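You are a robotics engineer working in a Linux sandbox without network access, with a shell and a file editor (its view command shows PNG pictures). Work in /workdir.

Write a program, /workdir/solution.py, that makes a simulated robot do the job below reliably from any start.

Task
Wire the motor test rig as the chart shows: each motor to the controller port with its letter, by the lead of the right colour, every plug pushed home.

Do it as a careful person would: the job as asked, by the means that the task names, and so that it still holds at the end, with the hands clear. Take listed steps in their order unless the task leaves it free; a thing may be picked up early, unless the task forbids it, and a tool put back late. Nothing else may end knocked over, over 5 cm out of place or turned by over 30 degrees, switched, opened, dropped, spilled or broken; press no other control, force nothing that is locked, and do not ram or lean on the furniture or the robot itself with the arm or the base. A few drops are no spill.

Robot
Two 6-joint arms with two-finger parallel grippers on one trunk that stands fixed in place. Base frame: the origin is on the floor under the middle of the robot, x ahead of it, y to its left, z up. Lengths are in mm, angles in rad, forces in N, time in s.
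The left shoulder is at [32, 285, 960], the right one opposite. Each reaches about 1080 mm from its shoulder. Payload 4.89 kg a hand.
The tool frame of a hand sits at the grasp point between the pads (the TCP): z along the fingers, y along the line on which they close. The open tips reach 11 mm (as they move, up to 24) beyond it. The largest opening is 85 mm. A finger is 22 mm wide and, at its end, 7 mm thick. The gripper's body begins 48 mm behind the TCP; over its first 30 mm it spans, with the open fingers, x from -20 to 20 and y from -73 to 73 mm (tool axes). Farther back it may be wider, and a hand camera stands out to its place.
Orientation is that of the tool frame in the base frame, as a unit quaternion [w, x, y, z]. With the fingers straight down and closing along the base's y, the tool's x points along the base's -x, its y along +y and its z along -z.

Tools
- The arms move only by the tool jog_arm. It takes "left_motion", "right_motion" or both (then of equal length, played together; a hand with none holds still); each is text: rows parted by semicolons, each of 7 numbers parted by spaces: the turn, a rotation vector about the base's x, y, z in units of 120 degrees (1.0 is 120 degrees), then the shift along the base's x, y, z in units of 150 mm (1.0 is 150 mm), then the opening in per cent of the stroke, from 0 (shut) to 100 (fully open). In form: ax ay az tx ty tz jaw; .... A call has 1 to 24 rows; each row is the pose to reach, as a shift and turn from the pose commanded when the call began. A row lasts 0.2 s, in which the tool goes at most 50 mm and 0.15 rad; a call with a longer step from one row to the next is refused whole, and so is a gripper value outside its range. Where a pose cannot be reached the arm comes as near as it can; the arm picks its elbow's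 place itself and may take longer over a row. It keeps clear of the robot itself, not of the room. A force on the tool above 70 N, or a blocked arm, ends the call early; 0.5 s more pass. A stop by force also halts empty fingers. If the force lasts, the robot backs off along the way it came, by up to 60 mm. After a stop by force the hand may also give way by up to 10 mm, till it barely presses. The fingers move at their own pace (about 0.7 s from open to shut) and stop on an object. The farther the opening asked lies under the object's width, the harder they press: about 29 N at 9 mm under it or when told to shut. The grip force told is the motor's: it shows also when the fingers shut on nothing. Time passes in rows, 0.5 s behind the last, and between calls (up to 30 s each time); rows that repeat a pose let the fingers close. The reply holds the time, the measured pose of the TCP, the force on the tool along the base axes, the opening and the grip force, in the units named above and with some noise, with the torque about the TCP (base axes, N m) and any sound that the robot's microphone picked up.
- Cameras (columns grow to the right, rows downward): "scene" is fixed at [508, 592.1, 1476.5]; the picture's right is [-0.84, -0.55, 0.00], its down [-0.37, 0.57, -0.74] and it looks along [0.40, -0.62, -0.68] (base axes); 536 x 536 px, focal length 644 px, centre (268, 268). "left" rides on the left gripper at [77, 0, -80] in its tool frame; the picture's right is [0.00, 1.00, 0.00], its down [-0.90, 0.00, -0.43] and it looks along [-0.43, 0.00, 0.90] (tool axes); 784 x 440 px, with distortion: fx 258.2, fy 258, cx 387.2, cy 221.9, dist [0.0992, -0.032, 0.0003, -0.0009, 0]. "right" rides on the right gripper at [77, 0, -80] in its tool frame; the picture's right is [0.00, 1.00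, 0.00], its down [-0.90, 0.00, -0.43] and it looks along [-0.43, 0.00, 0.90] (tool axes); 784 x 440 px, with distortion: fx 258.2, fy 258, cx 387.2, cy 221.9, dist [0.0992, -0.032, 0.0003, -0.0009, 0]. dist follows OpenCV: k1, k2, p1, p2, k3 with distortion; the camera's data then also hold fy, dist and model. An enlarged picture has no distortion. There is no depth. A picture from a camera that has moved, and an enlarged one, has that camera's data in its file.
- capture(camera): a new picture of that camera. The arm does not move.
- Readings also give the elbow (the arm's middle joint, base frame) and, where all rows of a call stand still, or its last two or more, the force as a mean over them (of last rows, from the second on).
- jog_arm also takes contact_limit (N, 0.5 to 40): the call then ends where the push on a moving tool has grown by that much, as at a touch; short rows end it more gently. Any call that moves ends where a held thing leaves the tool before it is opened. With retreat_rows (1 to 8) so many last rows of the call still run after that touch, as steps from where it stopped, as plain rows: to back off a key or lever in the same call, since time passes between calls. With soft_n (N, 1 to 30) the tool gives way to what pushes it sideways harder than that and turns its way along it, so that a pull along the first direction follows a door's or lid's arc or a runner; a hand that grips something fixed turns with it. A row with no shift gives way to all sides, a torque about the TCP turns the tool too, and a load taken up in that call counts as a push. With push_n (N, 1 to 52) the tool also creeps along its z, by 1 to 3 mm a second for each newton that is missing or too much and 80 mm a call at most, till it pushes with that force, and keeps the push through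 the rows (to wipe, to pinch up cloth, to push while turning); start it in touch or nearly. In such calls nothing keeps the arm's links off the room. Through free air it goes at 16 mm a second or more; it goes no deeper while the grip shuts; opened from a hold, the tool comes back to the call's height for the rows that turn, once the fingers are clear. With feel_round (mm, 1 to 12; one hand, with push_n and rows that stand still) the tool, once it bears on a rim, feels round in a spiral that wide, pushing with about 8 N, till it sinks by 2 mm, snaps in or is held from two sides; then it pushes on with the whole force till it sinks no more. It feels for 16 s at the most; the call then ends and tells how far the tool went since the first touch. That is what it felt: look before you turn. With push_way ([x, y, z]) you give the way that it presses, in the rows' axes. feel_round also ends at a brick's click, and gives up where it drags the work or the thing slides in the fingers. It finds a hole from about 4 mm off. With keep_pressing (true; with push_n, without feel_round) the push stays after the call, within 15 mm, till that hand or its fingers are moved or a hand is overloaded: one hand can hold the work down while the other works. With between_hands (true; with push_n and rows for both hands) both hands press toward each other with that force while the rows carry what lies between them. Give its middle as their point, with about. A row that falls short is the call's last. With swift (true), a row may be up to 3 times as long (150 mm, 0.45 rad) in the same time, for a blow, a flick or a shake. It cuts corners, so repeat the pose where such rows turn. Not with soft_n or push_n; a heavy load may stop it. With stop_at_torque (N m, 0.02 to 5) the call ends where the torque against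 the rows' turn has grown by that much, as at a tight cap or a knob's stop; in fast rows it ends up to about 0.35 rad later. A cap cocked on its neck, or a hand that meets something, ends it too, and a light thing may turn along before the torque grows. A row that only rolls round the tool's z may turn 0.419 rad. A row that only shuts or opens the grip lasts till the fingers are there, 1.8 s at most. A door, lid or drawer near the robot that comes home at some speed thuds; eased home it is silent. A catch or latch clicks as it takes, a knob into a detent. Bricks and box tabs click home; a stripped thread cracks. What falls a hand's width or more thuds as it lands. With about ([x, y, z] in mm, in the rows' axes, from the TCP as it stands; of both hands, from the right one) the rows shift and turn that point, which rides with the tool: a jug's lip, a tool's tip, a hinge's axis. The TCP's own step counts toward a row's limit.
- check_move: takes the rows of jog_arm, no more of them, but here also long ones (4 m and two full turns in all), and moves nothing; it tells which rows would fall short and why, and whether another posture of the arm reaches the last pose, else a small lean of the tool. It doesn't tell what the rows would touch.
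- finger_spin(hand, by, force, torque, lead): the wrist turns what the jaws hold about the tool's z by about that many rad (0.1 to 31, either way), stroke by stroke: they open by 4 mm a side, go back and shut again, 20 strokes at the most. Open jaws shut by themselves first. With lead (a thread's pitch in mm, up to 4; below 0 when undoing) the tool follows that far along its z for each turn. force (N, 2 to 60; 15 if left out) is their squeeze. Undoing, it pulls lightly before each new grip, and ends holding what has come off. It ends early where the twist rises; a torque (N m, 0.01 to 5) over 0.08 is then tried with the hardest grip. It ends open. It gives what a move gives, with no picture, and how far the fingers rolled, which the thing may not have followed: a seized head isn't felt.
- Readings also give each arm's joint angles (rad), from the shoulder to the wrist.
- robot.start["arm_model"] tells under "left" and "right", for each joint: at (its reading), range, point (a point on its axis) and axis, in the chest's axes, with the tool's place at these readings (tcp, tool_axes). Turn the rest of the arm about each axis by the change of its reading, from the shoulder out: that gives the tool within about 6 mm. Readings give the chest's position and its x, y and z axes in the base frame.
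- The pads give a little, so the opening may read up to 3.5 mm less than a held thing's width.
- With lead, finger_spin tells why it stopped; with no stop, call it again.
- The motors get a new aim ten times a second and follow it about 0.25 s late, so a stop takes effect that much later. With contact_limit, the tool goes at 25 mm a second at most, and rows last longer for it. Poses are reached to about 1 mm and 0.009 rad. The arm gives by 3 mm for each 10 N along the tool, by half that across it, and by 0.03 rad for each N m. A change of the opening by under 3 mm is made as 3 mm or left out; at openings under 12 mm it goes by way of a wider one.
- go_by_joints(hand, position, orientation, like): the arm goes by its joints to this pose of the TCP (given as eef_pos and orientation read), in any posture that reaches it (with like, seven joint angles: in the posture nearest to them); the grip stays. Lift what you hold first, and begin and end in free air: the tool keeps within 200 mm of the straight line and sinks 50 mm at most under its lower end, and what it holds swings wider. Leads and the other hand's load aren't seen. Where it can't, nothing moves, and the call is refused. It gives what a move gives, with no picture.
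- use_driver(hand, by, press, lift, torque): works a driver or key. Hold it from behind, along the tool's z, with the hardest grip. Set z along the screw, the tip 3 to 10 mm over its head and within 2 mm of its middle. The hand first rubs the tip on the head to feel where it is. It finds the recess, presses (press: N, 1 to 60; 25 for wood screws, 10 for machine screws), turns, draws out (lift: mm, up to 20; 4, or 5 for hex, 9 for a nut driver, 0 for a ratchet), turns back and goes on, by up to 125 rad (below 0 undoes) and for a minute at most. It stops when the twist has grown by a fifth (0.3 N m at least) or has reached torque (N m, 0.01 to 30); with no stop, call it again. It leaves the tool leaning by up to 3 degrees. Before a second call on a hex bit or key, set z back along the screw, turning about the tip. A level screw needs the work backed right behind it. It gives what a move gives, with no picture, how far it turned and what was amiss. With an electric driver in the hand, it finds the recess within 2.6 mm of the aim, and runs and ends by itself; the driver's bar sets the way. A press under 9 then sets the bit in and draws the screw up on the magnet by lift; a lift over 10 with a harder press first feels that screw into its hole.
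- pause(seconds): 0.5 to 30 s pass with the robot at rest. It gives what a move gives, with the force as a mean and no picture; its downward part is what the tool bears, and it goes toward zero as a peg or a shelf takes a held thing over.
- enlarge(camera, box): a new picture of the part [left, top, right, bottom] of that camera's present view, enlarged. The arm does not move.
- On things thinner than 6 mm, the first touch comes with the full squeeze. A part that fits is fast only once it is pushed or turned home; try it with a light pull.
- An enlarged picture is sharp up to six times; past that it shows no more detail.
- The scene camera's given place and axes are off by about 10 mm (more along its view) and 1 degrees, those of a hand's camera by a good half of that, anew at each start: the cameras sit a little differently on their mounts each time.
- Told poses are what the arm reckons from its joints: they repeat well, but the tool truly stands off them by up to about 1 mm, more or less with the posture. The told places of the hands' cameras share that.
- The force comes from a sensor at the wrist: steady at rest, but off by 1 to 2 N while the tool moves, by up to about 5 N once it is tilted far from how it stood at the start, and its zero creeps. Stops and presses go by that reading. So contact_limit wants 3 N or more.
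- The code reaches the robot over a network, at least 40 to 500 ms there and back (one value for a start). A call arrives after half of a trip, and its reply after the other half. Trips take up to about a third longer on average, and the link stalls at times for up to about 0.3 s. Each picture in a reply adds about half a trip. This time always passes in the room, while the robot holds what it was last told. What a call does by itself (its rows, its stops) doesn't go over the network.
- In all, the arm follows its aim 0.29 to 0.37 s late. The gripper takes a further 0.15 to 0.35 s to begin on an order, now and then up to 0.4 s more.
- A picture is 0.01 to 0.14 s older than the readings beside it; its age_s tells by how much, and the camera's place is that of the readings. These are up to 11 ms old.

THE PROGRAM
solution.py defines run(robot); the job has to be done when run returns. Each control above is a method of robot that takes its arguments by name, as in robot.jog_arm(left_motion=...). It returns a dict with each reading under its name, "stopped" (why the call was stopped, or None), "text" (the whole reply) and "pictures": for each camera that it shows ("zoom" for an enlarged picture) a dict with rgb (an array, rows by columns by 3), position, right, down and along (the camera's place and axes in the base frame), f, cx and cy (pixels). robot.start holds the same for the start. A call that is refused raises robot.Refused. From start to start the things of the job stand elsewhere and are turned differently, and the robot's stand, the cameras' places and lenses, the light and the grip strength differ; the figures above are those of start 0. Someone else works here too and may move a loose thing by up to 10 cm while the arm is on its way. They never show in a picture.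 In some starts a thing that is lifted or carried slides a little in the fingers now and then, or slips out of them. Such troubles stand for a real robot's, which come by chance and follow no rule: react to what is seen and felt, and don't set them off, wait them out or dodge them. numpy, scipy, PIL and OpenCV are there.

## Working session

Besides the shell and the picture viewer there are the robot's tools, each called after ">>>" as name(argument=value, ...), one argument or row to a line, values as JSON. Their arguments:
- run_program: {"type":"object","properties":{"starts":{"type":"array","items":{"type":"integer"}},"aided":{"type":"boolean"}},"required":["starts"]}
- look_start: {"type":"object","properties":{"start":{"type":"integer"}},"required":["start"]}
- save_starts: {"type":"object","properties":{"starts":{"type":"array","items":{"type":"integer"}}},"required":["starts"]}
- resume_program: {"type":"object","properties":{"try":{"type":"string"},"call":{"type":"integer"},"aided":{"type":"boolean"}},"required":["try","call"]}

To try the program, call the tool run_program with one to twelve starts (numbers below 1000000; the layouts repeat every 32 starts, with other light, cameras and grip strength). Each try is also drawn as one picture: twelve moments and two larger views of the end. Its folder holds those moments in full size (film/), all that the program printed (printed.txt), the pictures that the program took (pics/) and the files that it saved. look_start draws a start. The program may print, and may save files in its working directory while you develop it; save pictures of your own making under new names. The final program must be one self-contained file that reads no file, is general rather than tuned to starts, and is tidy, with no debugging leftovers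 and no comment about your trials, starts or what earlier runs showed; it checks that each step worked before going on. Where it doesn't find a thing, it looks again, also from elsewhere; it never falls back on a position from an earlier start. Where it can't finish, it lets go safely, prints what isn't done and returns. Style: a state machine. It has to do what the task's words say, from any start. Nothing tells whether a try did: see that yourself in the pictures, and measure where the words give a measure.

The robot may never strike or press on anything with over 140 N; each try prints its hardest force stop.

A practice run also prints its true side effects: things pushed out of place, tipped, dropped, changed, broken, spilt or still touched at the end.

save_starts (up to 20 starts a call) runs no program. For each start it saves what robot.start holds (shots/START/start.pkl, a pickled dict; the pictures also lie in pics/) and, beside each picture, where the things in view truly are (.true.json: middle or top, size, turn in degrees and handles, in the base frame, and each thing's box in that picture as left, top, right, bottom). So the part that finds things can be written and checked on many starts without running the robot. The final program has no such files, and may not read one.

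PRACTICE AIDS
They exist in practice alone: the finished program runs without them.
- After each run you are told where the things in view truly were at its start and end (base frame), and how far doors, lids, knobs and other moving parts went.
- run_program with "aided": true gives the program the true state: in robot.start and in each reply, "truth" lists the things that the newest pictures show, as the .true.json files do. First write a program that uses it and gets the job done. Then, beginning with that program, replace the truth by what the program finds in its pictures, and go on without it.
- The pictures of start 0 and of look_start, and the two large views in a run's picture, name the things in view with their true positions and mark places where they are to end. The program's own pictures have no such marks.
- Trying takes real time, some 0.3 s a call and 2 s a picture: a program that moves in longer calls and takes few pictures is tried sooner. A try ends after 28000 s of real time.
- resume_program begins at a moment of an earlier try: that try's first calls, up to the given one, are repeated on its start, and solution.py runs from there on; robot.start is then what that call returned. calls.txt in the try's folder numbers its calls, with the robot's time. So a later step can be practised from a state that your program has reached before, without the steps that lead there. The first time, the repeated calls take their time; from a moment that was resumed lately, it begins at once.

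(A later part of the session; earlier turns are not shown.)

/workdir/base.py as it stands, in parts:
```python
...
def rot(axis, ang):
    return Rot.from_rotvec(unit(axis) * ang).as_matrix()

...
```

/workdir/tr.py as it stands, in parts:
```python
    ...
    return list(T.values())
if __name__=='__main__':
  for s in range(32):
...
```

>>> run_program(
  starts=[0],
)

```text
start 0: the program ran to its end; ended at 19 s after 18 calls; force stops 0; side effects: none; picture: runs/004_start0/film.png
truly, at the start (base frame, mm): red lead middle [849.0, 46.0, 752.0]; red plug middle [941.0, 54.0, 755.0], turned -6.0 degrees; red plug middle [938.0, 20.0, 755.0], turned -6.0 degrees; green lead middle [857.0, -32.0, 752.0]; green plug middle [943.0, -70.0, 755.0], turned -43.0 degrees; green plug middle [924.0, -98.0, 755.0], turned -25.0 degrees; blue lead middle [720.0, -131.0, 752.0]; blue plug middle [813.0, -136.0, 755.0], turned -3.0 degrees; blue plug middle [805.0, -169.0, 755.0], turned -13.0 degrees; yellow lead middle [786.0, -221.0, 752.0]; yellow plug middle [879.0, -209.0, 755.0], turned 1.0 degrees; yellow plug middle [877.0, -243.0, 755.0], turned -5.0 degrees; white lead middle [732.0, -297.0, 752.0]; white plug middle [822.0, -273.0, 755.0], turned 4.0 degrees; white plug middle [824.0, -307.0, 755.0], turned 2.0 degrees; motor test rig middle [799.0, 178.0, 784.0], turned -82.0 degrees
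truly, at the end (base frame, mm): red lead middle [849.0, 46.0, 752.0]; red plug middle [941.0, 54.0, 755.0], turned -6.0 degrees; red plug middle [938.0, 20.0, 755.0], turned -6.0 degrees; green lead middle [857.0, -32.0, 752.0]; green plug middle [943.0, -70.0, 755.0], turned -43.0 degrees; green plug middle [924.0, -98.0, 755.0], turned -25.0 degrees; blue lead middle [720.0, -131.0, 752.0]; blue plug middle [813.0, -136.0, 755.0], turned -3.0 degrees; blue plug middle [805.0, -169.0, 755.0], turned -13.0 degrees; yellow lead middle [786.0, -221.0, 752.0]; yellow plug middle [879.0, -209.0, 755.0], turned 1.0 degrees; yellow plug middle [877.0, -243.0, 755.0], turned -5.0 degrees; white lead middle [732.0, -297.0, 752.0]; white plug middle [822.0, -273.0, 755.0], turned 4.0 degrees; white plug middle [824.0, -307.0, 755.0], turned 2.0 degrees; usb stick middle [1050.0, -20.0, 803.0], turned -90.0 degrees
left [760. 178. 950.] -> [760.1, 177.3, 950.0] [-0.2, -0.1, -0.5] 85.2 None 1.9
clock: 1.9
left_eef_pos: [760.1, 177.3, 950.0]
left_orientation: [-0.216, 0.001, 0.976, 0.002]
left_ft_force: [-0.2, -0.1, -0.5]
left_ft_torque: [0.0, 0.01, -0.01]
left_finger_gap: 85.2
left_finger_force: 0.1
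left_joint angles: [0.134, 0.948, 0.0, 0.616, 1.129, 1.518, 0.119]
left_elbow: [400.8, 367.0, 1208.0]
right_eef_pos: [503.9, -322.7, 1022.8]
right_orientation: [0.0, 0.0, 1.0, 0.0]
right_ft_force: [0.1, -0.3, 0.3]
right_ft_torque: [0.05, 0.02, -0.01]
right_finger_gap: 85.2
right_finger_force: 0.1
right_joint angles: [-0.084, -0.094, 0.0, 1.97, 1.878, 1.571, -0.084]
right_elbow: [21.0, -410.0, 1383.1]
left joints allow a turn about the tool's z of: [3.142, -2.793]
chest position: [0.0, -0.0, 959.9]
chest axes: [[1.0, -0.0001, -0.0001], [0.0001, 1.0, 0.0], [0.0001, 0.0, 1.0]]
dict_keys(['stopped', 'text', 'clock', 'left_eef_pos', 'left_orientation', 'left_ft_force', 'left_ft_torque', 'left_finger_gap', 'left_finger_force', 'left_joint angles', 'left_elbow', 'right_eef_pos', 'right_orientation', 'right_ft_force', 'right_ft_torque', 'right_finger_gap', 'right_finger_force', 'right_joint angles', 'right_elbow', "left joints allow a turn about the tool's z of", 'chest position', 'chest axes', 'pictures']) dict_keys([])
taken
rigz (443, 784, 3) 490.9 386.4 333.3
rigz2 (443, 784, 3) 896.1 365.1 415.2
rigz3 (443, 784, 3) 258.1 378.8 225.1
left [800. 178. 880.] -> [800.1, 178.0, 879.9] [-0.3, 0.0, 0.4] 85.2 None 4.4
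rigz4 (443, 784, 3) 528.9 386.2 245.0
left [ 600.  300. 1000.] -> [599.6, 300.1, 999.9] [0.1, 0.2, -0.6] 85.2 None 6.6
right [ 790. -150.  860.] -> [789.7, -150.3, 860.6] [1.2, -0.1, 0.9] 85.2 None 9.3
plug (443, 784, 3) 885.1 365.6 244.9
right [ 810. -150.  790.] -> [810.3, -150.2, 790.5] [0.0, 0.0, 0.8] 85.2 None 11.5
plug2 (443, 784, 3) 589.0 385.4 72.7
right [ 810. -150.  900.] -> [809.7, -150.2, 900.5] [-0.4, -0.5, 0.4] 85.2 None 13.1
right [ 810. -150.  900.] -> [809.9, -150.3, 900.2] [0.0, -0.2, 0.4] 85.2 None 16.2
right [ 810. -150.  790.] -> [810.1, -150.1, 790.3] [-0.1, 0.0, 0.4] 85.2 None 17.6
plug3 (443, 784, 3) 589.0 385.4 72.7
right [ 810. -150.  900.] -> [809.7, -150.7, 900.4] [-0.4, -0.4, 0.1] 85.2 None 19.2
```

```bash
cd /workdir; ls runs/004_start0 runs/004_start0/pics; cat runs/004_start0/calls.txt | cut -c1-150; python3 -c "
import pickle,cv2,numpy as np
d=pickle.load(open('runs/004_start0/probe1.pkl','rb'))
f=lambda k: d[k]['rgb'][:440,:,::-1]
cv2.imwrite('v/a.png',np.vstack([np.hstack([f('rig'),f('rigz')]),np.hstack([f('rigz2'),f('rigz4')])]))
cv2.imwrite('v/b.png',np.vstack([np.hstack([f('leads'),f('plug')]),np.hstack([f('plug2'),f('plug3')])]))
for k in d: print(k,{a:b for a,b in d[k].items() if a!='rgb'})
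"
```

```text
runs/004_start0:
calls.txt
film
film.png
pics
printed.txt
probe1.pkl
solution.py

runs/004_start0/pics:
000_left.json
000_left.png
000_right.json
000_right.png
000_scene.json
000_scene.png
002_left.json
002_left.png
003_zoom.json
003_zoom.png
004_zoom.json
004_zoom.png
005_zoom.json
005_zoom.png
007_zoom.json
007_zoom.png
011_right.json
011_right.png
012_zoom.json
012_zoom.png
014_zoom.json
014_zoom.png
020_zoom.json
020_zoom.png
1 1.9 s jog_arm
2 2.1 s capture
3 2.3 s enlarge
4 2.5 s enlarge
5 2.7 s enlarge
6 4.4 s jog_arm
7 4.5 s enlarge
8 6.6 s jog_arm
9 9.3 s jog_arm
10 9.5 s capture
11 9.7 s enlarge
12 11.5 s jog_arm
13 11.6 s enlarge
14 13.1 s jog_arm
15 16.2 s jog_arm
16 17.6 s jog_arm
17 17.7 s enlarge
18 19.2 s jog_arm
rig {'position': array([ 724.3,  176.7, 1055. ]), 'right': array([0.0022, 1.    , 0.0032]), 'down': array([ 1.    , -0.0023,  0.0077]), 'along': array([ 0.0077,  0.0032, -1.    ]), 'f': 258.2, 'cx': 387.2, 'cy': 221.9, 'fy': 258.0, 'dist': array([ 0.0992, -0.032 ,  0.0003, -0.0009,  0.    ]), 'model': 'radial', 'age_s': 0.029}
rigz {'position': array([ 724.2,  176.8, 1055.2]), 'right': array([0.002, 1.   , 0.003]), 'down': array([ 1.    , -0.002 ,  0.0086]), 'along': array([ 0.0086,  0.003 , -1.    ]), 'f': 490.9, 'cx': 386.4, 'cy': 333.3, 'age_s': 0.017}
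rigz2 {'position': array([ 724.1,  176.8, 1055.4]), 'right': array([0.0018, 1.    , 0.0029]), 'down': array([ 1.    , -0.0019,  0.0092]), 'along': array([ 0.0092,  0.0029, -1.    ]), 'f': 896.1, 'cx': 365.1, 'cy': 415.2, 'age_s': 0.038}
rigz3 {'position': array([ 724.1,  176.8, 1055.4]), 'right': array([0.0018, 1.    , 0.0029]), 'down': array([ 1.    , -0.0018,  0.0093]), 'along': array([ 0.0093,  0.0028, -1.    ]), 'f': 258.1, 'cx': 378.8, 'cy': 225.1, 'age_s': 0.049}
rigz4 {'position': array([723.4, 177. , 960.1]), 'right': array([7.e-04, 1.e+00, 0.e+00]), 'down': array([ 9.042e-01, -6.000e-04,  4.272e-01]), 'along': array([ 4.272e-01, -3.000e-04, -9.042e-01]), 'f': 528.9, 'cx': 386.2, 'cy': 245.0, 'age_s': 0.048}
leads {'position': array([ 754. , -151.2,  965.3]), 'right': array([-0.0043,  1.    ,  0.0017]), 'down': array([0.9999, 0.0043, 0.0106]), 'along': array([ 0.0106,  0.0018, -0.9999]), 'f': 258.2, 'cx': 387.2, 'cy': 221.9, 'fy': 258.0, 'dist': array([ 0.0992, -0.032 ,  0.0003, -0.0009,  0.    ]), 'model': 'radial', 'age_s': 0.047}
plug {'position': array([ 753.9, -151.2,  965.2]), 'right': array([-0.0041,  1.    ,  0.0018]), 'down': array([0.9999, 0.0041, 0.0104]), 'along': array([ 0.0104,  0.0018, -0.9999]), 'f': 885.1, 'cx': 365.6, 'cy': 244.9, 'age_s': 0.025}
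plug2 {'position': array([ 733.1, -151.4,  870.2]), 'right': array([-0.0033,  1.    ,  0.0019]), 'down': array([0.9024, 0.0021, 0.431 ]), 'along': array([ 0.431 ,  0.0032, -0.9024]), 'f': 589.0, 'cx': 385.4, 'cy': 72.7, 'age_s': 0.031}
plug3 {'position': array([ 809.9, -228.2,  869.8]), 'right': array([-1.    ,  0.0025,  0.0021]), 'down': array([0.0031, 0.9024, 0.4309]), 'along': array([-8.000e-04,  4.309e-01, -9.024e-01]), 'f': 589.0, 'cx': 385.4, 'cy': 72.7, 'age_s': 0.024}
```

View /workdir/v/a.png

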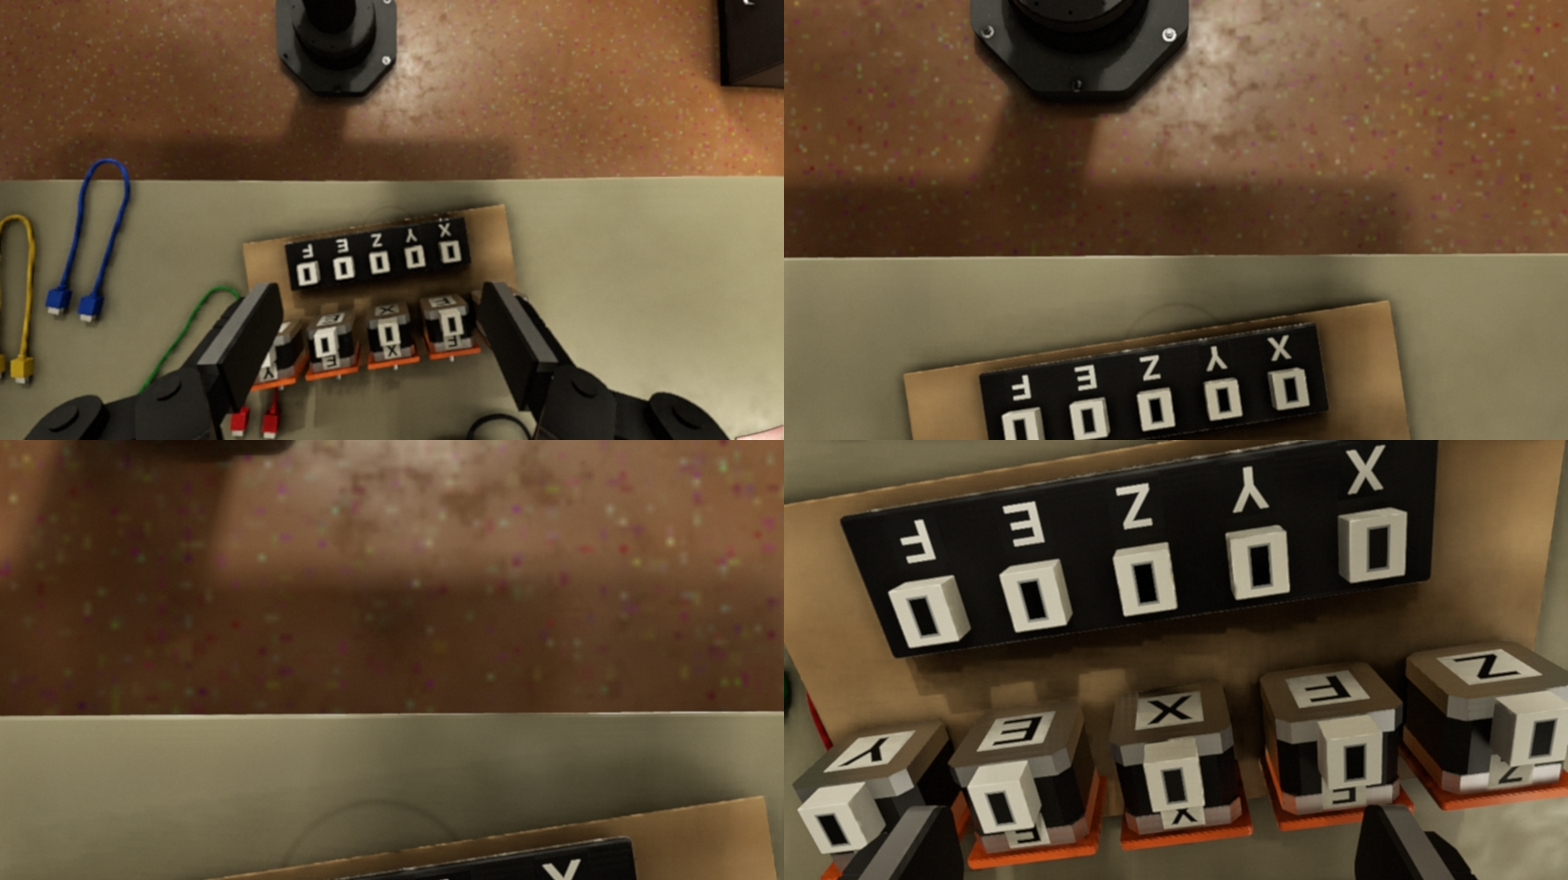

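View /workdir/v/b.png

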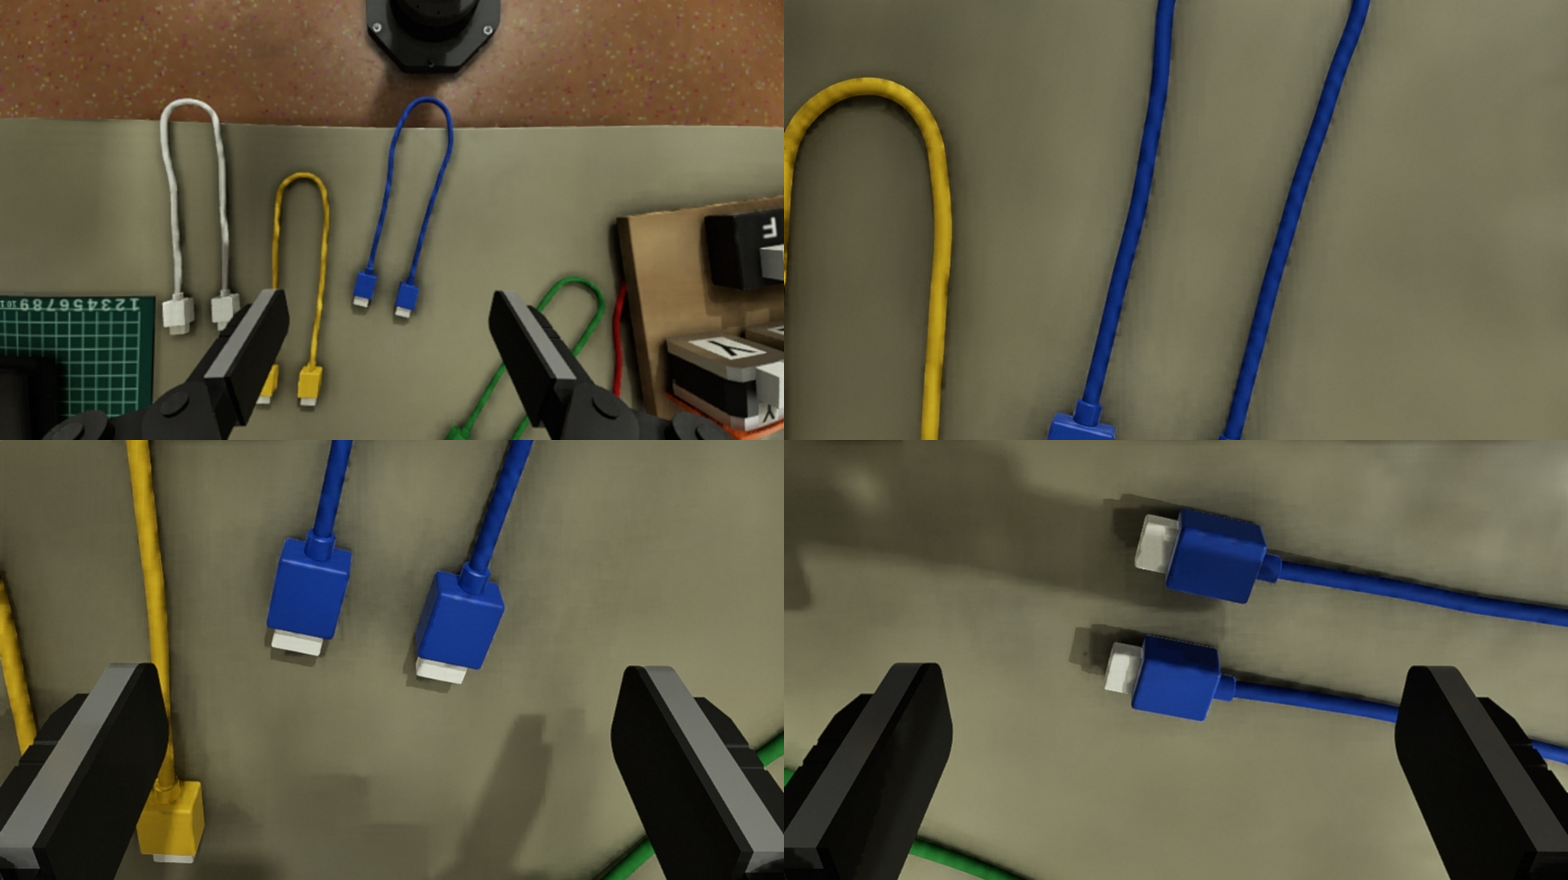

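```bash
cd /workdir; cat > k0.py <<'E'
import pickle,numpy as np
from base import *
np.set_printoptions(precision=3,suppress=True,linewidth=200)
for s in (0,5):
  d=pickle.load(open(f'shots/{s}/start.pkl','rb'))
  for h in ('left','right'):
    m=d['arm_model'][h]
    P=np.array(m['point']);A=np.array(m['axis']);t=np.array(m['tcp']);R=np.array(m['tool_axes']).T
    for i in (0,1,3,4,5,6):
        Q=rot(A[i],-m['at'][i]);c=P[i].copy()
        P[i+1:]=(P[i+1:]-c)@Q.T+c;A[i+1:]=A[i+1:]@Q.T;t=Q@(t-c)+c;R=Q@R
    print(h);print(np.c_[P,A]);print(t,R.T.ravel())
for s in range(32):
  d=pickle.load(open(f'shots/{s}/start.pkl','rb'))
  print(s,d['left_eef_pos'],d['right_eef_pos'],d['left_orientation'],d['right_orientation'],d['pictures']['scene']['position'],d['pictures']['scene']['f'],d['pictures']['left']['f'],d['pictures']['left']['rgb'].shape)
E
python3 k0.py | cut -c1-190
```

```text
left
[[ 60.    420.      0.      0.      0.     -1.   ]
 [ 59.976 281.951   0.     -0.      1.      0.   ]
 [ 59.976 281.951   0.      0.      0.      0.   ]
 [ 60.001 412.997 425.024  -0.      1.     -0.   ]
 [ 60.034 413.019 816.958   0.     -1.     -0.   ]
 [ 60.082 286.012 816.958   1.      0.      0.   ]
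 [160.093 186.065 816.999  -0.      1.     -0.   ]]
[160.074  43.965 817.028] [-1. -0. -0.  0. -0. -1.  0. -1.  0.]
right
[[  60.    -420.       0.       0.       0.       1.   ]
 [  59.978 -282.02     0.      -0.       1.       0.   ]
 [  59.978 -282.02     0.       0.       0.       0.   ]
 [  60.    -412.984  424.949   -0.       1.       0.   ]
 [  59.946 -412.98   816.901    0.      -1.      -0.   ]
 [  59.946 -286.036  816.901   -1.      -0.       0.   ]
 [ 159.991 -186.036  816.937   -0.       1.      -0.   ]]
[159.989 -43.936 816.912] [-1. -0.  0.  0.  0.  1. -0.  1. -0.]
left
[[ 60.    420.      0.      0.      0.     -1.   ]
 [ 60.03  282.034   0.     -0.      1.      0.   ]
 [ 60.03  282.034   0.      0.      0.      0.   ]
 [ 60.006 412.967 425.012  -0.      1.     -0.   ]
 [ 59.995 412.955 817.041   0.     -1.     -0.   ]
 [ 60.04  285.973 817.041   1.      0.     -0.   ]
 [160.021 185.903 816.978  -0.      1.     -0.   ]]
[160.049  43.903 817.036] [-1. -0.  0. -0. -0. -1.  0. -1.  0.]
right
[[  60.    -420.       0.       0.       0.       1.   ]
 [  59.983 -282.028    0.      -0.       1.       0.   ]
 [  59.983 -282.028    0.       0.       0.       0.   ]
 [  60.029 -412.983  424.961   -0.       1.       0.   ]
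 [  60.004 -413.018  816.906    0.      -1.      -0.   ]
 [  60.009 -286.002  816.906   -1.      -0.       0.   ]
 [ 160.005 -186.017  816.89    -0.       1.      -0.   ]]
[160.021 -44.017 816.943] [-1. -0. -0. -0.  0.  1. -0.  1. -0.]
0 [528.3, 186.9, 1056.8] [503.8, -322.6, 1022.7] [0.001, 0.0, 1.0, 0.0] [0.0, 0.0, 1.0, 0.0] [ 508.   592.1 1476.5] 644.5 258.2 (440, 784, 3)
1 [669.6, 201.6, 1048.7] [618.8, -315.5, 1093.1] [0.0, 0.0, 1.0, 0.0] [0.0, 0.001, 1.0, 0.0] [ 662.3  554.  1542.5] 678.1 258.2 (440, 784, 3)
2 [534.7, 168.7, 1080.4] [610.2, -361.6, 1083.0] [0.0, -0.001, 1.0, 0.0] [0.0, 0.0, 1.0, -0.002] [ 477.7  755.9 1195.5] 531.3 258.2 (440, 784, 3)
3 [583.1, 166.0, 1065.8] [541.8, -382.2, 1078.5] [0.0, 0.0, 1.0, 0.0] [0.002, 0.0, 1.0, -0.002] [ 510.4  636.6 1433.1] 614.9 258.2 (440, 784, 3)
4 [521.6, 205.4, 1063.8] [664.2, -239.0, 1060.2] [0.001, 0.0, 1.0, 0.0] [0.0, 0.0, 1.0, 0.0] [ 476.   693.2 1446.4] 695.7 258.2 (440, 784, 3)
5 [592.2, 185.7, 1016.4] [576.1, -234.6, 1103.9] [0.0, -0.001, 1.0, -0.001] [0.0, 0.0, 1.0, 0.0] [ 601.9  562.1 1562.7] 666.6 258.2 (440, 784, 3)
6 [550.2, 110.6, 1051.5] [579.3, -462.1, 1007.9] [0.001, 0.0, 1.0, 0.0] [0.001, 0.002, 1.0, 0.0] [ 546.4  610.4 1379.9] 596.2 258.2 (440, 784, 3)
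7 [620.8, 235.9, 1039.4] [516.0, -219.1, 1046.3] [0.0, 0.0, 1.0, 0.0] [0.0, 0.0, 1.0, 0.0] [ 530.6  610.6 1614. ] 736.3 258.2 (440, 784, 3)
8 [610.3, 164.9, 1059.5] [512.1, -228.2, 1002.2] [0.0, 0.0, 1.0, 0.0] [0.0, 0.0, 1.0, 0.0] [ 484.6  627.1 1515.2] 638.0 258.2 (440, 784, 3)
9 [593.3, 187.3, 1092.0] [560.6, -275.3, 1102.4] [0.0, 0.0, 1.0, 0.0] [0.0, 0.0, 1.0, 0.0] [ 544.1  653.1 1496.9] 608.4 258.2 (440, 784, 3)
10 [540.5, 148.3, 1093.6] [615.9, -356.9, 1013.3] [0.0, 0.0, 1.0, 0.0] [0.0, 0.0, 1.0, 0.0] [ 506.   432.9 1604.5] 714.8 258.2 (440, 784, 3)
11 [535.7, 164.9, 1036.2] [566.4, -320.0, 1041.5] [0.0, 0.0, 1.0, -0.001] [0.001, 0.0, 1.0, 0.0] [ 534.2  828.7 1192.8] 584.8 258.2 (440, 784, 3)
12 [681.3, 200.6, 1016.3] [620.2, -354.5, 1023.4] [0.0, 0.0, 1.0, 0.0] [0.0, 0.0, 1.0, 0.0] [ 569.2  624.6 1498.4] 686.6 258.2 (440, 784, 3)
13 [592.5, 331.8, 1081.2] [616.9, -284.2, 1067.2] [0.0, 0.0, 1.0, -0.001] [0.0, 0.0, 1.0, 0.0] [ 655.5  821.6 1394.6] 596.5 258.2 (440, 784, 3)
14 [511.3, 230.9, 1001.8] [517.3, -213.4, 1096.7] [0.0, 0.0, 1.0, 0.0] [0.0, 0.001, 1.0, 0.001] [ 434.5  550.4 1500. ] 716.8 258.2 (440, 784, 3)
15 [674.3, 180.8, 1005.9] [583.5, -370.0, 1088.4] [0.0, 0.0, 1.0, 0.0] [0.001, 0.0, 1.0, -0.002] [ 607.8  -23.2 1768.2] 646.1 258.2 (440, 784, 3)
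16 [548.7, 115.5, 1053.6] [581.1, -322.2, 1059.7] [0.0, 0.0, 1.0, 0.0] [0.0, 0.0, 1.0, 0.0] [ 421.   584.2 1459. ] 736.3 258.2 (440, 784, 3)
17 [532.1, 175.7, 1065.1] [554.3, -350.3, 1105.8] [0.0, 0.0, 1.0, 0.0] [-0.001, 0.001, 1.0, 0.0] [ 398.   649.8 1364.2] 574.8 258.2 (440, 784, 3)
18 [588.5, 150.0, 1044.8] [606.6, -311.0, 1011.5] [-0.001, 0.0, 1.0, -0.001] [0.0, 0.001, 1.0, 0.001] [ 484.7  624.4 1462.6] 601.9 258.2 (440, 784, 3)
19 [517.6, 216.1, 1023.8] [555.8, -289.6, 1079.9] [0.0, 0.0, 1.0, 0.0] [0.001, -0.001, 1.0, 0.001] [ 526.1  851.1 1113.1] 616.1 258.2 (440, 784, 3)
20 [633.5, 211.8, 1003.9] [628.1, -324.7, 1006.7] [0.0, 0.0, 1.0, 0.0] [0.0, 0.0, 1.0, 0.0] [ 671.8  562.9 1591.9] 660.9 258.2 (440, 784, 3)
21 [595.1, 282.2, 1079.9] [540.5, -147.6, 1104.8] [0.0, 0.0, 1.0, 0.0] [0.0, 0.0, 1.0, 0.001] [ 452.8  821.1 1369.4] 569.3 258.2 (440, 784, 3)
22 [652.1, 280.2, 1076.6] [516.1, -218.9, 1031.4] [0.0, 0.0, 1.0, 0.0] [0.0, 0.001, 1.0, 0.0] [ 313.1  777.7 1237.3] 569.0 258.2 (440, 784, 3)
23 [506.3, 239.8, 1107.8] [532.6, -173.5, 1030.2] [0.0, 0.0, 1.0, 0.0] [-0.002, 0.001, 1.0, 0.0] [ 490.8  917.4 1225. ] 600.6 258.2 (440, 784, 3)
24 [607.4, 280.4, 1027.7] [625.0, -257.2, 1075.1] [0.0, 0.0, 1.0, 0.0] [0.0, 0.0, 1.0, 0.0] [ 589.3  785.7 1324.5] 545.0 258.2 (440, 784, 3)
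25 [668.8, 293.9, 1089.5] [595.9, -286.3, 1091.3] [0.001, 0.001, 1.0, 0.0] [0.0, 0.0, 1.0, 0.0] [ 453.7  832.5 1216.9] 574.6 258.2 (440, 784, 3)
26 [657.8, 351.3, 1062.1] [677.8, -242.1, 1043.2] [0.0, -0.001, 1.0, 0.0] [0.0, 0.0, 1.0, 0.0] [ 483.4  860.  1119.7] 586.9 258.2 (440, 784, 3)
27 [587.8, 325.0, 1104.5] [601.7, -184.0, 1047.3] [-0.001, 0.0, 1.0, 0.001] [0.0, 0.0, 1.0, 0.0] [ 636.4  596.9 1613.1] 656.0 258.2 (440, 784, 3)
28 [544.0, 134.7, 1063.4] [537.2, -309.5, 1043.4] [0.0, 0.001, 1.0, 0.0] [0.0, 0.0, 1.0, 0.0] [ 448.6  661.1 1347.7] 552.4 258.2 (440, 784, 3)
29 [542.4, 140.7, 1050.7] [664.7, -371.1, 1003.8] [0.0, -0.001, 1.0, -0.001] [0.0, 0.0, 1.0, -0.002] [ 623.2  619.5 1409.5] 593.1 258.2 (440, 784, 3)
30 [545.5, 129.1, 1078.2] [652.5, -446.6, 1088.5] [0.0, 0.0, 1.0, 0.0] [0.001, 0.001, 1.0, 0.001] [ 511.1  412.4 1612.1] 670.2 258.2 (440, 784, 3)
31 [541.7, 146.9, 1036.1] [568.0, -413.5, 1088.6] [0.001, 0.0, 1.0, -0.001] [0.0, 0.0, 1.0, 0.0] [ 535.9  616.9 1442.8] 672.7 258.2 (440, 784, 3)
```

View /workdir/runs/004_start0/film.png

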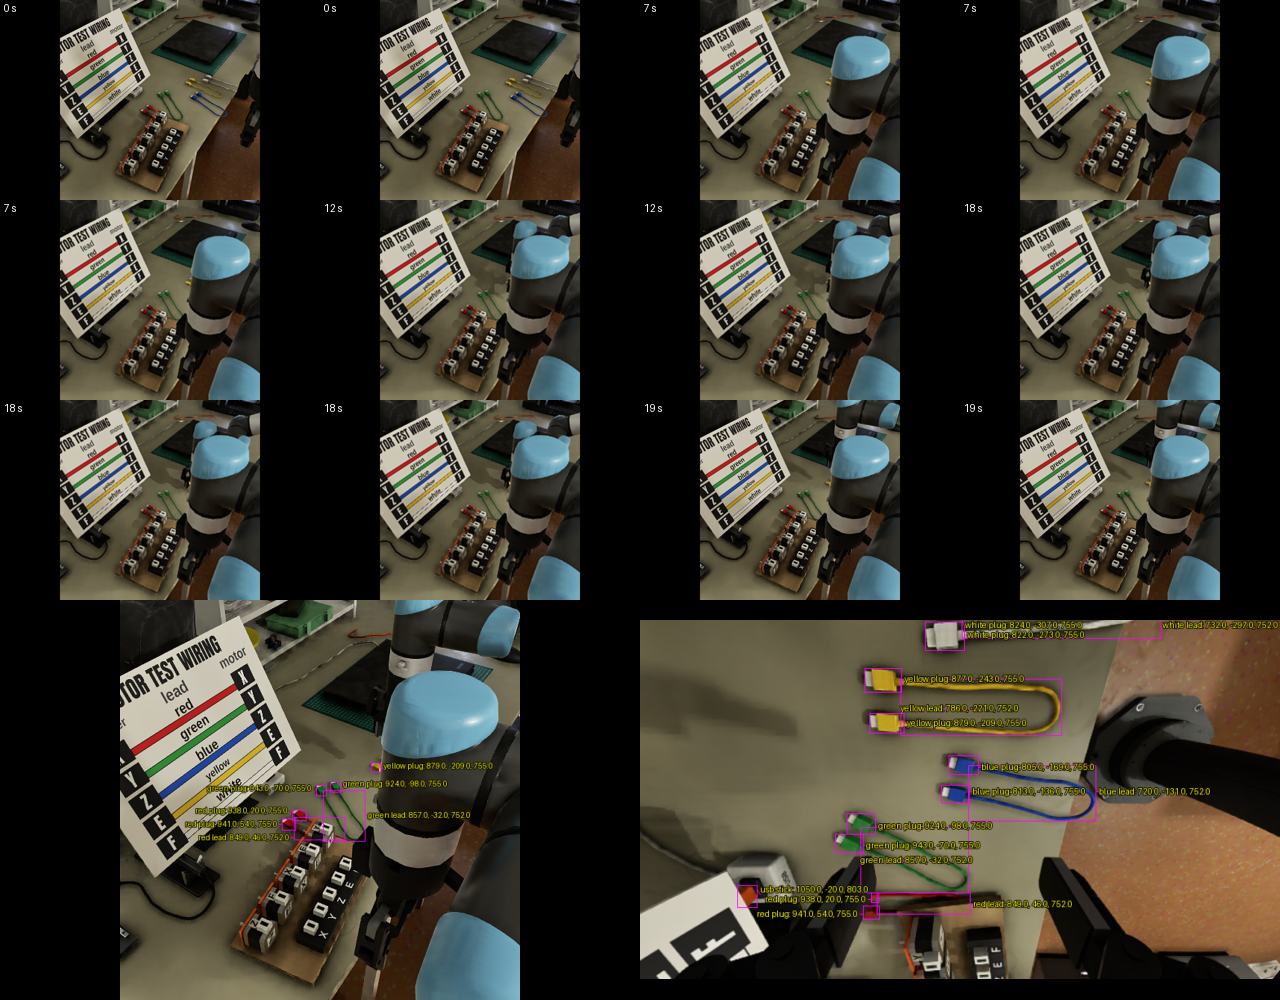

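```bash
cd /workdir; cat > base.py <<'E'
import math
import numpy as np
import cv2
from scipy.spatial.transform import Rotation as Rot

X, Y, Z = np.eye(3)
DEG = math.pi / 180

def unit(v):
    v = np.asarray(v, float)
    return v / (np.linalg.norm(v) + 1e-12)

def qmat(q):
    return Rot.from_quat([q[1], q[2], q[3], q[0]]).as_matrix()

def rot(axis, ang):
    return Rot.from_rotvec(unit(axis) * ang).as_matrix()

def frame(along, camera_side):
    z = unit(along); x = unit(camera_side - z * (z @ np.asarray(camera_side, float)))
    return np.c_[x, np.cross(z, x), z]

def heading(a):
    return np.array([math.cos(a), math.sin(a), 0.0])

DOWN = np.diag([-1.0, 1.0, -1.0])
LIM = np.array([[-2.967, 2.967], [-1.658, 1.954], [0.035, 2.862], [-1.151, 4.764], [-2.967, 2.967], [-3.054, 3.054]])
MIR = np.diag([1., -1, 1])

def ik(h, p, R, branch=1):
    if h == 'left':
        p, R = MIR @ p, MIR @ R @ MIR
    a = R[:, 2]
    w = p - 242 * a - np.array([60, -420, 960.])
    d = math.hypot(w[0], w[1])
    if d < 140: return None
    q1 = math.atan2(w[1], w[0]) - math.asin(134 / d)
    r, n = heading(q1), heading(q1 + math.pi / 2)
    u = branch * unit(np.cross(a, n))
    q5 = branch * math.acos(np.clip(a @ n, -1, 1))
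    v = w - 100 * u
    x, z = v @ r, v[2]
    c = (x * x + z * z - 425 ** 2 - 392 ** 2) / (2 * 425 * 392)
    if abs(c) > 1: return None
    q3 = math.acos(c)
    q2 = math.atan2(x, z) - math.atan2(392 * math.sin(q3), 425 + 392 * c)
    q4 = q2 + q3 - math.atan2(-u[2], u @ r)
    q4 = (q4 + 1.3) % (2 * math.pi) - 1.3
    q6 = math.atan2(u @ R[:, 1], -u @ R[:, 0])
    return np.array([q1, q2, q3, q4, q5, q6])

class Bot:
    def __init__(s, robot):
        s.r = robot
        s.last = robot.start
        s.jaw = {h: min(100, s.last[h+'_finger_gap']/.85) for h in ('left', 'right')}
    def pose(s, h):
        return np.array(s.last[h + '_eef_pos']), qmat(s.last[h + '_orientation'])
    def move(s, h, p=None, R=None, jaw=None, step=45, astep=0.14, hold=0, **kw):
        p0, R0 = s.pose(h)
        p = p0 if p is None else np.array(p, float); R = R0 if R is None else R; jaw = s.jaw[h] if jaw is None else jaw
        rv = Rot.from_matrix(R @ R0.T).as_rotvec()
        n = max(1, math.ceil(np.linalg.norm(p - p0) / step), math.ceil(np.linalg.norm(rv) / astep))
        if n + hold > 24:
            s.move(h, (p + p0) / 2, Rot.from_rotvec(rv / 2).as_matrix() @ R0, jaw, step, astep, **kw)
            return s.move(h, p, R, jaw, step, astep, hold, **kw)
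        rows = [np.r_[rv * min(1, i / n) / math.radians(120), (p - p0) * min(1, i / n) / 150, jaw] for i in range(1, n + 1 + hold)]
        s.last = s.r.jog_arm(**{h + '_motion': '; '.join(' '.join('%.5f' % x for x in r) for r in rows)}, **kw)
        s.jaw[h] = jaw
        print(h, np.round(p, 1), '->', s.last[h + '_eef_pos'], s.last[h + '_ft_force'], s.last[h+'_finger_gap'], s.last[h+'_finger_force'], s.last['stopped'], s.last['clock'])
        return s.last
E
python3 - <<'E'
from base import *
import pickle
np.set_printoptions(precision=3,suppress=True)
d=pickle.load(open('shots/0/start.pkl','rb'))
for h in ('left','right'):
    print(ik(h,np.array(d[h+'_eef_pos']),qmat(d[h+'_orientation'])),d[h+'_joint angles'])
print(ik('left',np.array([760.1, 177.3, 950.0]),qmat([-0.216, 0.001, 0.976, 0.002])),[0.134, 0.948, 0.0, 0.616, 1.129, 1.518, 0.119])
E
cat base.py > solution.py; cat >> solution.py <<'E'
import pickle
def run(robot):
    b = Bot(robot)
    out = {}
    def zoom(name, cam, box):
        r = robot.enlarge(camera=cam, box=box); out[name] = r['pictures']['zoom']
    def cap(name, cam):
        r = robot.capture(camera=cam); out[name] = r['pictures'][cam]
        return r
    def tr(r, name='blue'):
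        t = r['truth']; t = t['things'] if isinstance(t, dict) else t
        print([(x['centre'], x.get('yaw'), x.get('tilt')) for x in t if name in x['name'] and 'plug' in x['name']])
    # cable 40 mm behind the plug
    g = np.array([805., -169, 0]) - 45 * heading(-13 * DEG)
    R = rot(Z, -13 * DEG) @ DOWN
    b.move('right', g + Z * 820, R, jaw=25, hold=3)
    zoom('z0', 'right', [290, 200, 490, 400])
    r = b.move('right', g + Z * 765, contact_limit=4); print(r['text'])
    p, _ = b.pose('right')
    b.move('right', p + Z * 2)
    r = b.move('right', jaw=0, hold=3)
    zoom('z1', 'right', [290, 200, 490, 400])
    b.move('right', g + Z * 850, step=20)
    tr(cap('s1', 'scene'))
    b.move('right', g + Z * 1100, step=25)
    tr(cap('s2', 'scene'))
    b.move('right', [720, -60, 1120], frame(Y * 0.7 - Z * 0.7, -X), step=25)
    b.move('left', [660, 150, 960], frame(-Y - 0.3 * Z, -X))
    for i in range(8):
        r = cap('l%d' % i, 'left'); tr(r)
    for i in range(4):
        robot.pause(seconds=2)
        r = cap('m%d' % i, 'left'); tr(r)
        r = cap('m%d' % i, 'left'); tr(r)
    cap('r', 'right'); cap('s3', 'scene')
    pickle.dump(out, open('probe.pkl', 'wb'))
E
```

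```text
[0.203 0.053 1.738 1.793 1.571 0.203] [0.202, 0.054, 0.0, 1.737, 1.792, 1.571, 0.204]
[-0.083 -0.093  1.971  1.878  1.571 -0.083] [-0.084, -0.093, 0.0, 1.97, 1.878, 1.571, -0.084]
[0.134 0.947 0.617 1.131 1.519 0.121] [0.134, 0.948, 0.0, 0.616, 1.129, 1.518, 0.119]
```

>>> run_program(
  starts=[0],
  aided=true,
)

```text
start 0: the program ran to its end; ended at 34 s after 34 calls; force stops 0; side effects: mr blue lead is still touched; picture: runs/005_start0/film.png
truly, at the start (base frame, mm): red lead middle [849.0, 46.0, 752.0]; red plug middle [941.0, 54.0, 755.0], turned -6.0 degrees; red plug middle [938.0, 20.0, 755.0], turned -6.0 degrees; green lead middle [857.0, -32.0, 752.0]; green plug middle [943.0, -70.0, 755.0], turned -43.0 degrees; green plug middle [924.0, -98.0, 755.0], turned -25.0 degrees; blue lead middle [720.0, -131.0, 752.0]; blue plug middle [813.0, -136.0, 755.0], turned -3.0 degrees; blue plug middle [805.0, -169.0, 755.0], turned -13.0 degrees; yellow lead middle [786.0, -221.0, 752.0]; yellow plug middle [879.0, -209.0, 755.0], turned 1.0 degrees; yellow plug middle [877.0, -243.0, 755.0], turned -5.0 degrees; white lead middle [732.0, -297.0, 752.0]; white plug middle [822.0, -273.0, 755.0], turned 4.0 degrees; white plug middle [824.0, -307.0, 755.0], turned 2.0 degrees; motor test rig middle [799.0, 178.0, 784.0], turned -82.0 degrees
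truly, at the end (base frame, mm): red lead middle [849.0, 46.0, 752.0]; red plug middle [941.0, 54.0, 755.0], turned -6.0 degrees; red plug middle [938.0, 20.0, 755.0], turned -6.0 degrees; green lead middle [857.0, -32.0, 752.0]; green plug middle [943.0, -70.0, 755.0], turned -43.0 degrees; green plug middle [924.0, -98.0, 755.0], turned -25.0 degrees; blue lead middle [669.0, -37.0, 1021.0]; blue plug middle [688.0, -41.0, 877.0], turned -98.0 degrees; blue plug middle [765.0, -44.0, 1103.0], turned -93.0 degrees; yellow lead middle [786.0, -221.0, 752.0]; yellow plug middle [879.0, -209.0, 755.0], turned 1.0 degrees; yellow plug middle [877.0, -243.0, 755.0], turned -5.0 degrees; white lead middle [732.0, -297.0, 752.0]; white plug middle [822.0, -273.0, 755.0], turned 4.0 degrees; white plug middle [824.0, -307.0, 755.0], turned 2.0 degrees; motor test rig middle [799.0, 178.0, 784.0], turned -82.0 degrees
ight_eef_pos: [761.2, -159.1, 774.3]
right_orientation: [0.0, 0.113, 0.994, 0.0]
right_ft_force: [0.2, -0.2, 1.6]
right_ft_torque: [0.01, 0.01, 0.0]
right_finger_gap: 20.8
right_finger_force: 0.0
right_joint angles: [0.176, 0.841, 0.0, 1.347, 2.187, 1.571, 0.403]
right_elbow: [371.1, -357.0, 1242.9]
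right joints allow a turn about the tool's z of: [2.618, -3.316]
chest position: [-0.1, -0.0, 959.9]
chest axes: [[1.0, 0.0, 0.0], [0.0, 1.0, 0.0], [0.0, 0.0, 1.0]]
stopped in row 2 (right hand): the force on the tool changed by as much as was asked; the commanded pose now lies on the row's line, as far along as the tool got
right [ 761.2 -159.1  776.3] -> [761.3, -158.8, 776.3] [0.0, -0.3, 0.1] 20.8 0.0 None 7.4
right [ 761.3 -158.8  776.3] -> [761.4, -158.8, 776.4] [0.1, -0.2, 0.4] 2.9 28.5 None 9.7
right [ 761.2 -158.9  850. ] -> [761.2, -158.9, 850.1] [0.3, 0.1, 0.6] 3.1 28.7 None 11.4
[([816.0, -132.0, 759.0], -105.0, 84), ([804.0, -170.0, 825.0], -111.0, 84)]
right [ 761.2 -158.9 1100. ] -> [760.7, -159.2, 1099.5] [-0.1, -0.2, -0.1] 2.9 28.5 None 14.4
[([697.0, -164.0, 850.0], -108.0, 9), ([804.0, -170.0, 1075.0], -106.0, 88)]
right [ 720.  -60. 1120.] -> [719.5, -60.3, 1120.3] [2.0, 0.6, 1.4] 2.9 28.6 None 16.7
left [660. 150. 960.] -> [660.8, 149.6, 960.2] [1.3, 1.6, -1.3] 85.2 0.1 None 19.4
[([689.0, -42.0, 877.0], -98.0, 13), ([765.0, -44.0, 1103.0], -94.0, 89)]
[([689.0, -42.0, 877.0], -98.0, 13), ([765.0, -45.0, 1103.0], -94.0, 89)]
[([689.0, -41.0, 877.0], -98.0, 13), ([765.0, -45.0, 1103.0], -94.0, 89)]
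[([689.0, -41.0, 877.0], -98.0, 13), ([765.0, -45.0, 1103.0], -94.0, 89)]
[([689.0, -41.0, 877.0], -98.0, 13), ([765.0, -45.0, 1103.0], -94.0, 89)]
[([689.0, -41.0, 877.0], -98.0, 13), ([765.0, -45.0, 1103.0], -94.0, 89)]
[([689.0, -41.0, 877.0], -98.0, 13), ([765.0, -45.0, 1103.0], -94.0, 89)]
[([689.0, -41.0, 877.0], -98.0, 13), ([765.0, -45.0, 1103.0], -94.0, 89)]
[([688.0, -41.0, 877.0], -98.0, 13), ([765.0, -45.0, 1103.0], -94.0, 89)]
[([688.0, -41.0, 877.0], -98.0, 13), ([765.0, -45.0, 1103.0], -94.0, 89)]
[([688.0, -41.0, 877.0], -98.0, 13), ([765.0, -45.0, 1103.0], -94.0, 89)]
[([688.0, -41.0, 877.0], -98.0, 13), ([765.0, -45.0, 1103.0], -94.0, 89)]
[([688.0, -41.0, 877.0], -98.0, 13), ([765.0, -44.0, 1103.0], -93.0, 88)]
[([688.0, -41.0, 877.0], -98.0, 13), ([765.0, -44.0, 1103.0], -93.0, 88)]
[([688.0, -41.0, 877.0], -98.0, 13), ([765.0, -44.0, 1103.0], -93.0, 88)]
[([688.0, -41.0, 877.0], -98.0, 13), ([765.0, -44.0, 1103.0], -93.0, 88)]
```

```bash
cd /workdir; cat > mont.py <<'E'
import sys,pickle,cv2,numpy as np
def mont(ims,cols,w,out='v/a.jpg',labels=None):
    t=[]
    for k,i in enumerate(ims):
        i=cv2.resize(i,(w,round(i.shape[0]*w/i.shape[1])),interpolation=cv2.INTER_AREA if i.shape[1]>w else cv2.INTER_CUBIC)
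        if labels: cv2.putText(i,str(labels[k]),(4,16),0,0.55,(255,0,255),2)
        t.append(i)
    rows=[]
    for k in range(0,len(t),cols):
        r=t[k:k+cols];h=max(i.shape[0] for i in r)
        r=[np.pad(i,((0,h-i.shape[0]),(0,0),(0,0))) for i in r]+[np.zeros((h,w,3),np.uint8)]*(cols-len(r))
        rows.append(np.hstack(r))
    cv2.imwrite(out,np.vstack(rows),[cv2.IMWRITE_JPEG_QUALITY,92])
if __name__=='__main__':
    d=pickle.load(open(sys.argv[1],'rb'));ks=sys.argv[4:] or list(d)
    mont([np.ascontiguousarray(d[k]['rgb'][:,:,::-1]) for k in ks],int(sys.argv[2]),int(sys.argv[3]),labels=ks)
E
python3 mont.py runs/005_start0/probe.pkl 2 700 z0 z1 m3 r s1 s2
```

```text
(no output)
```

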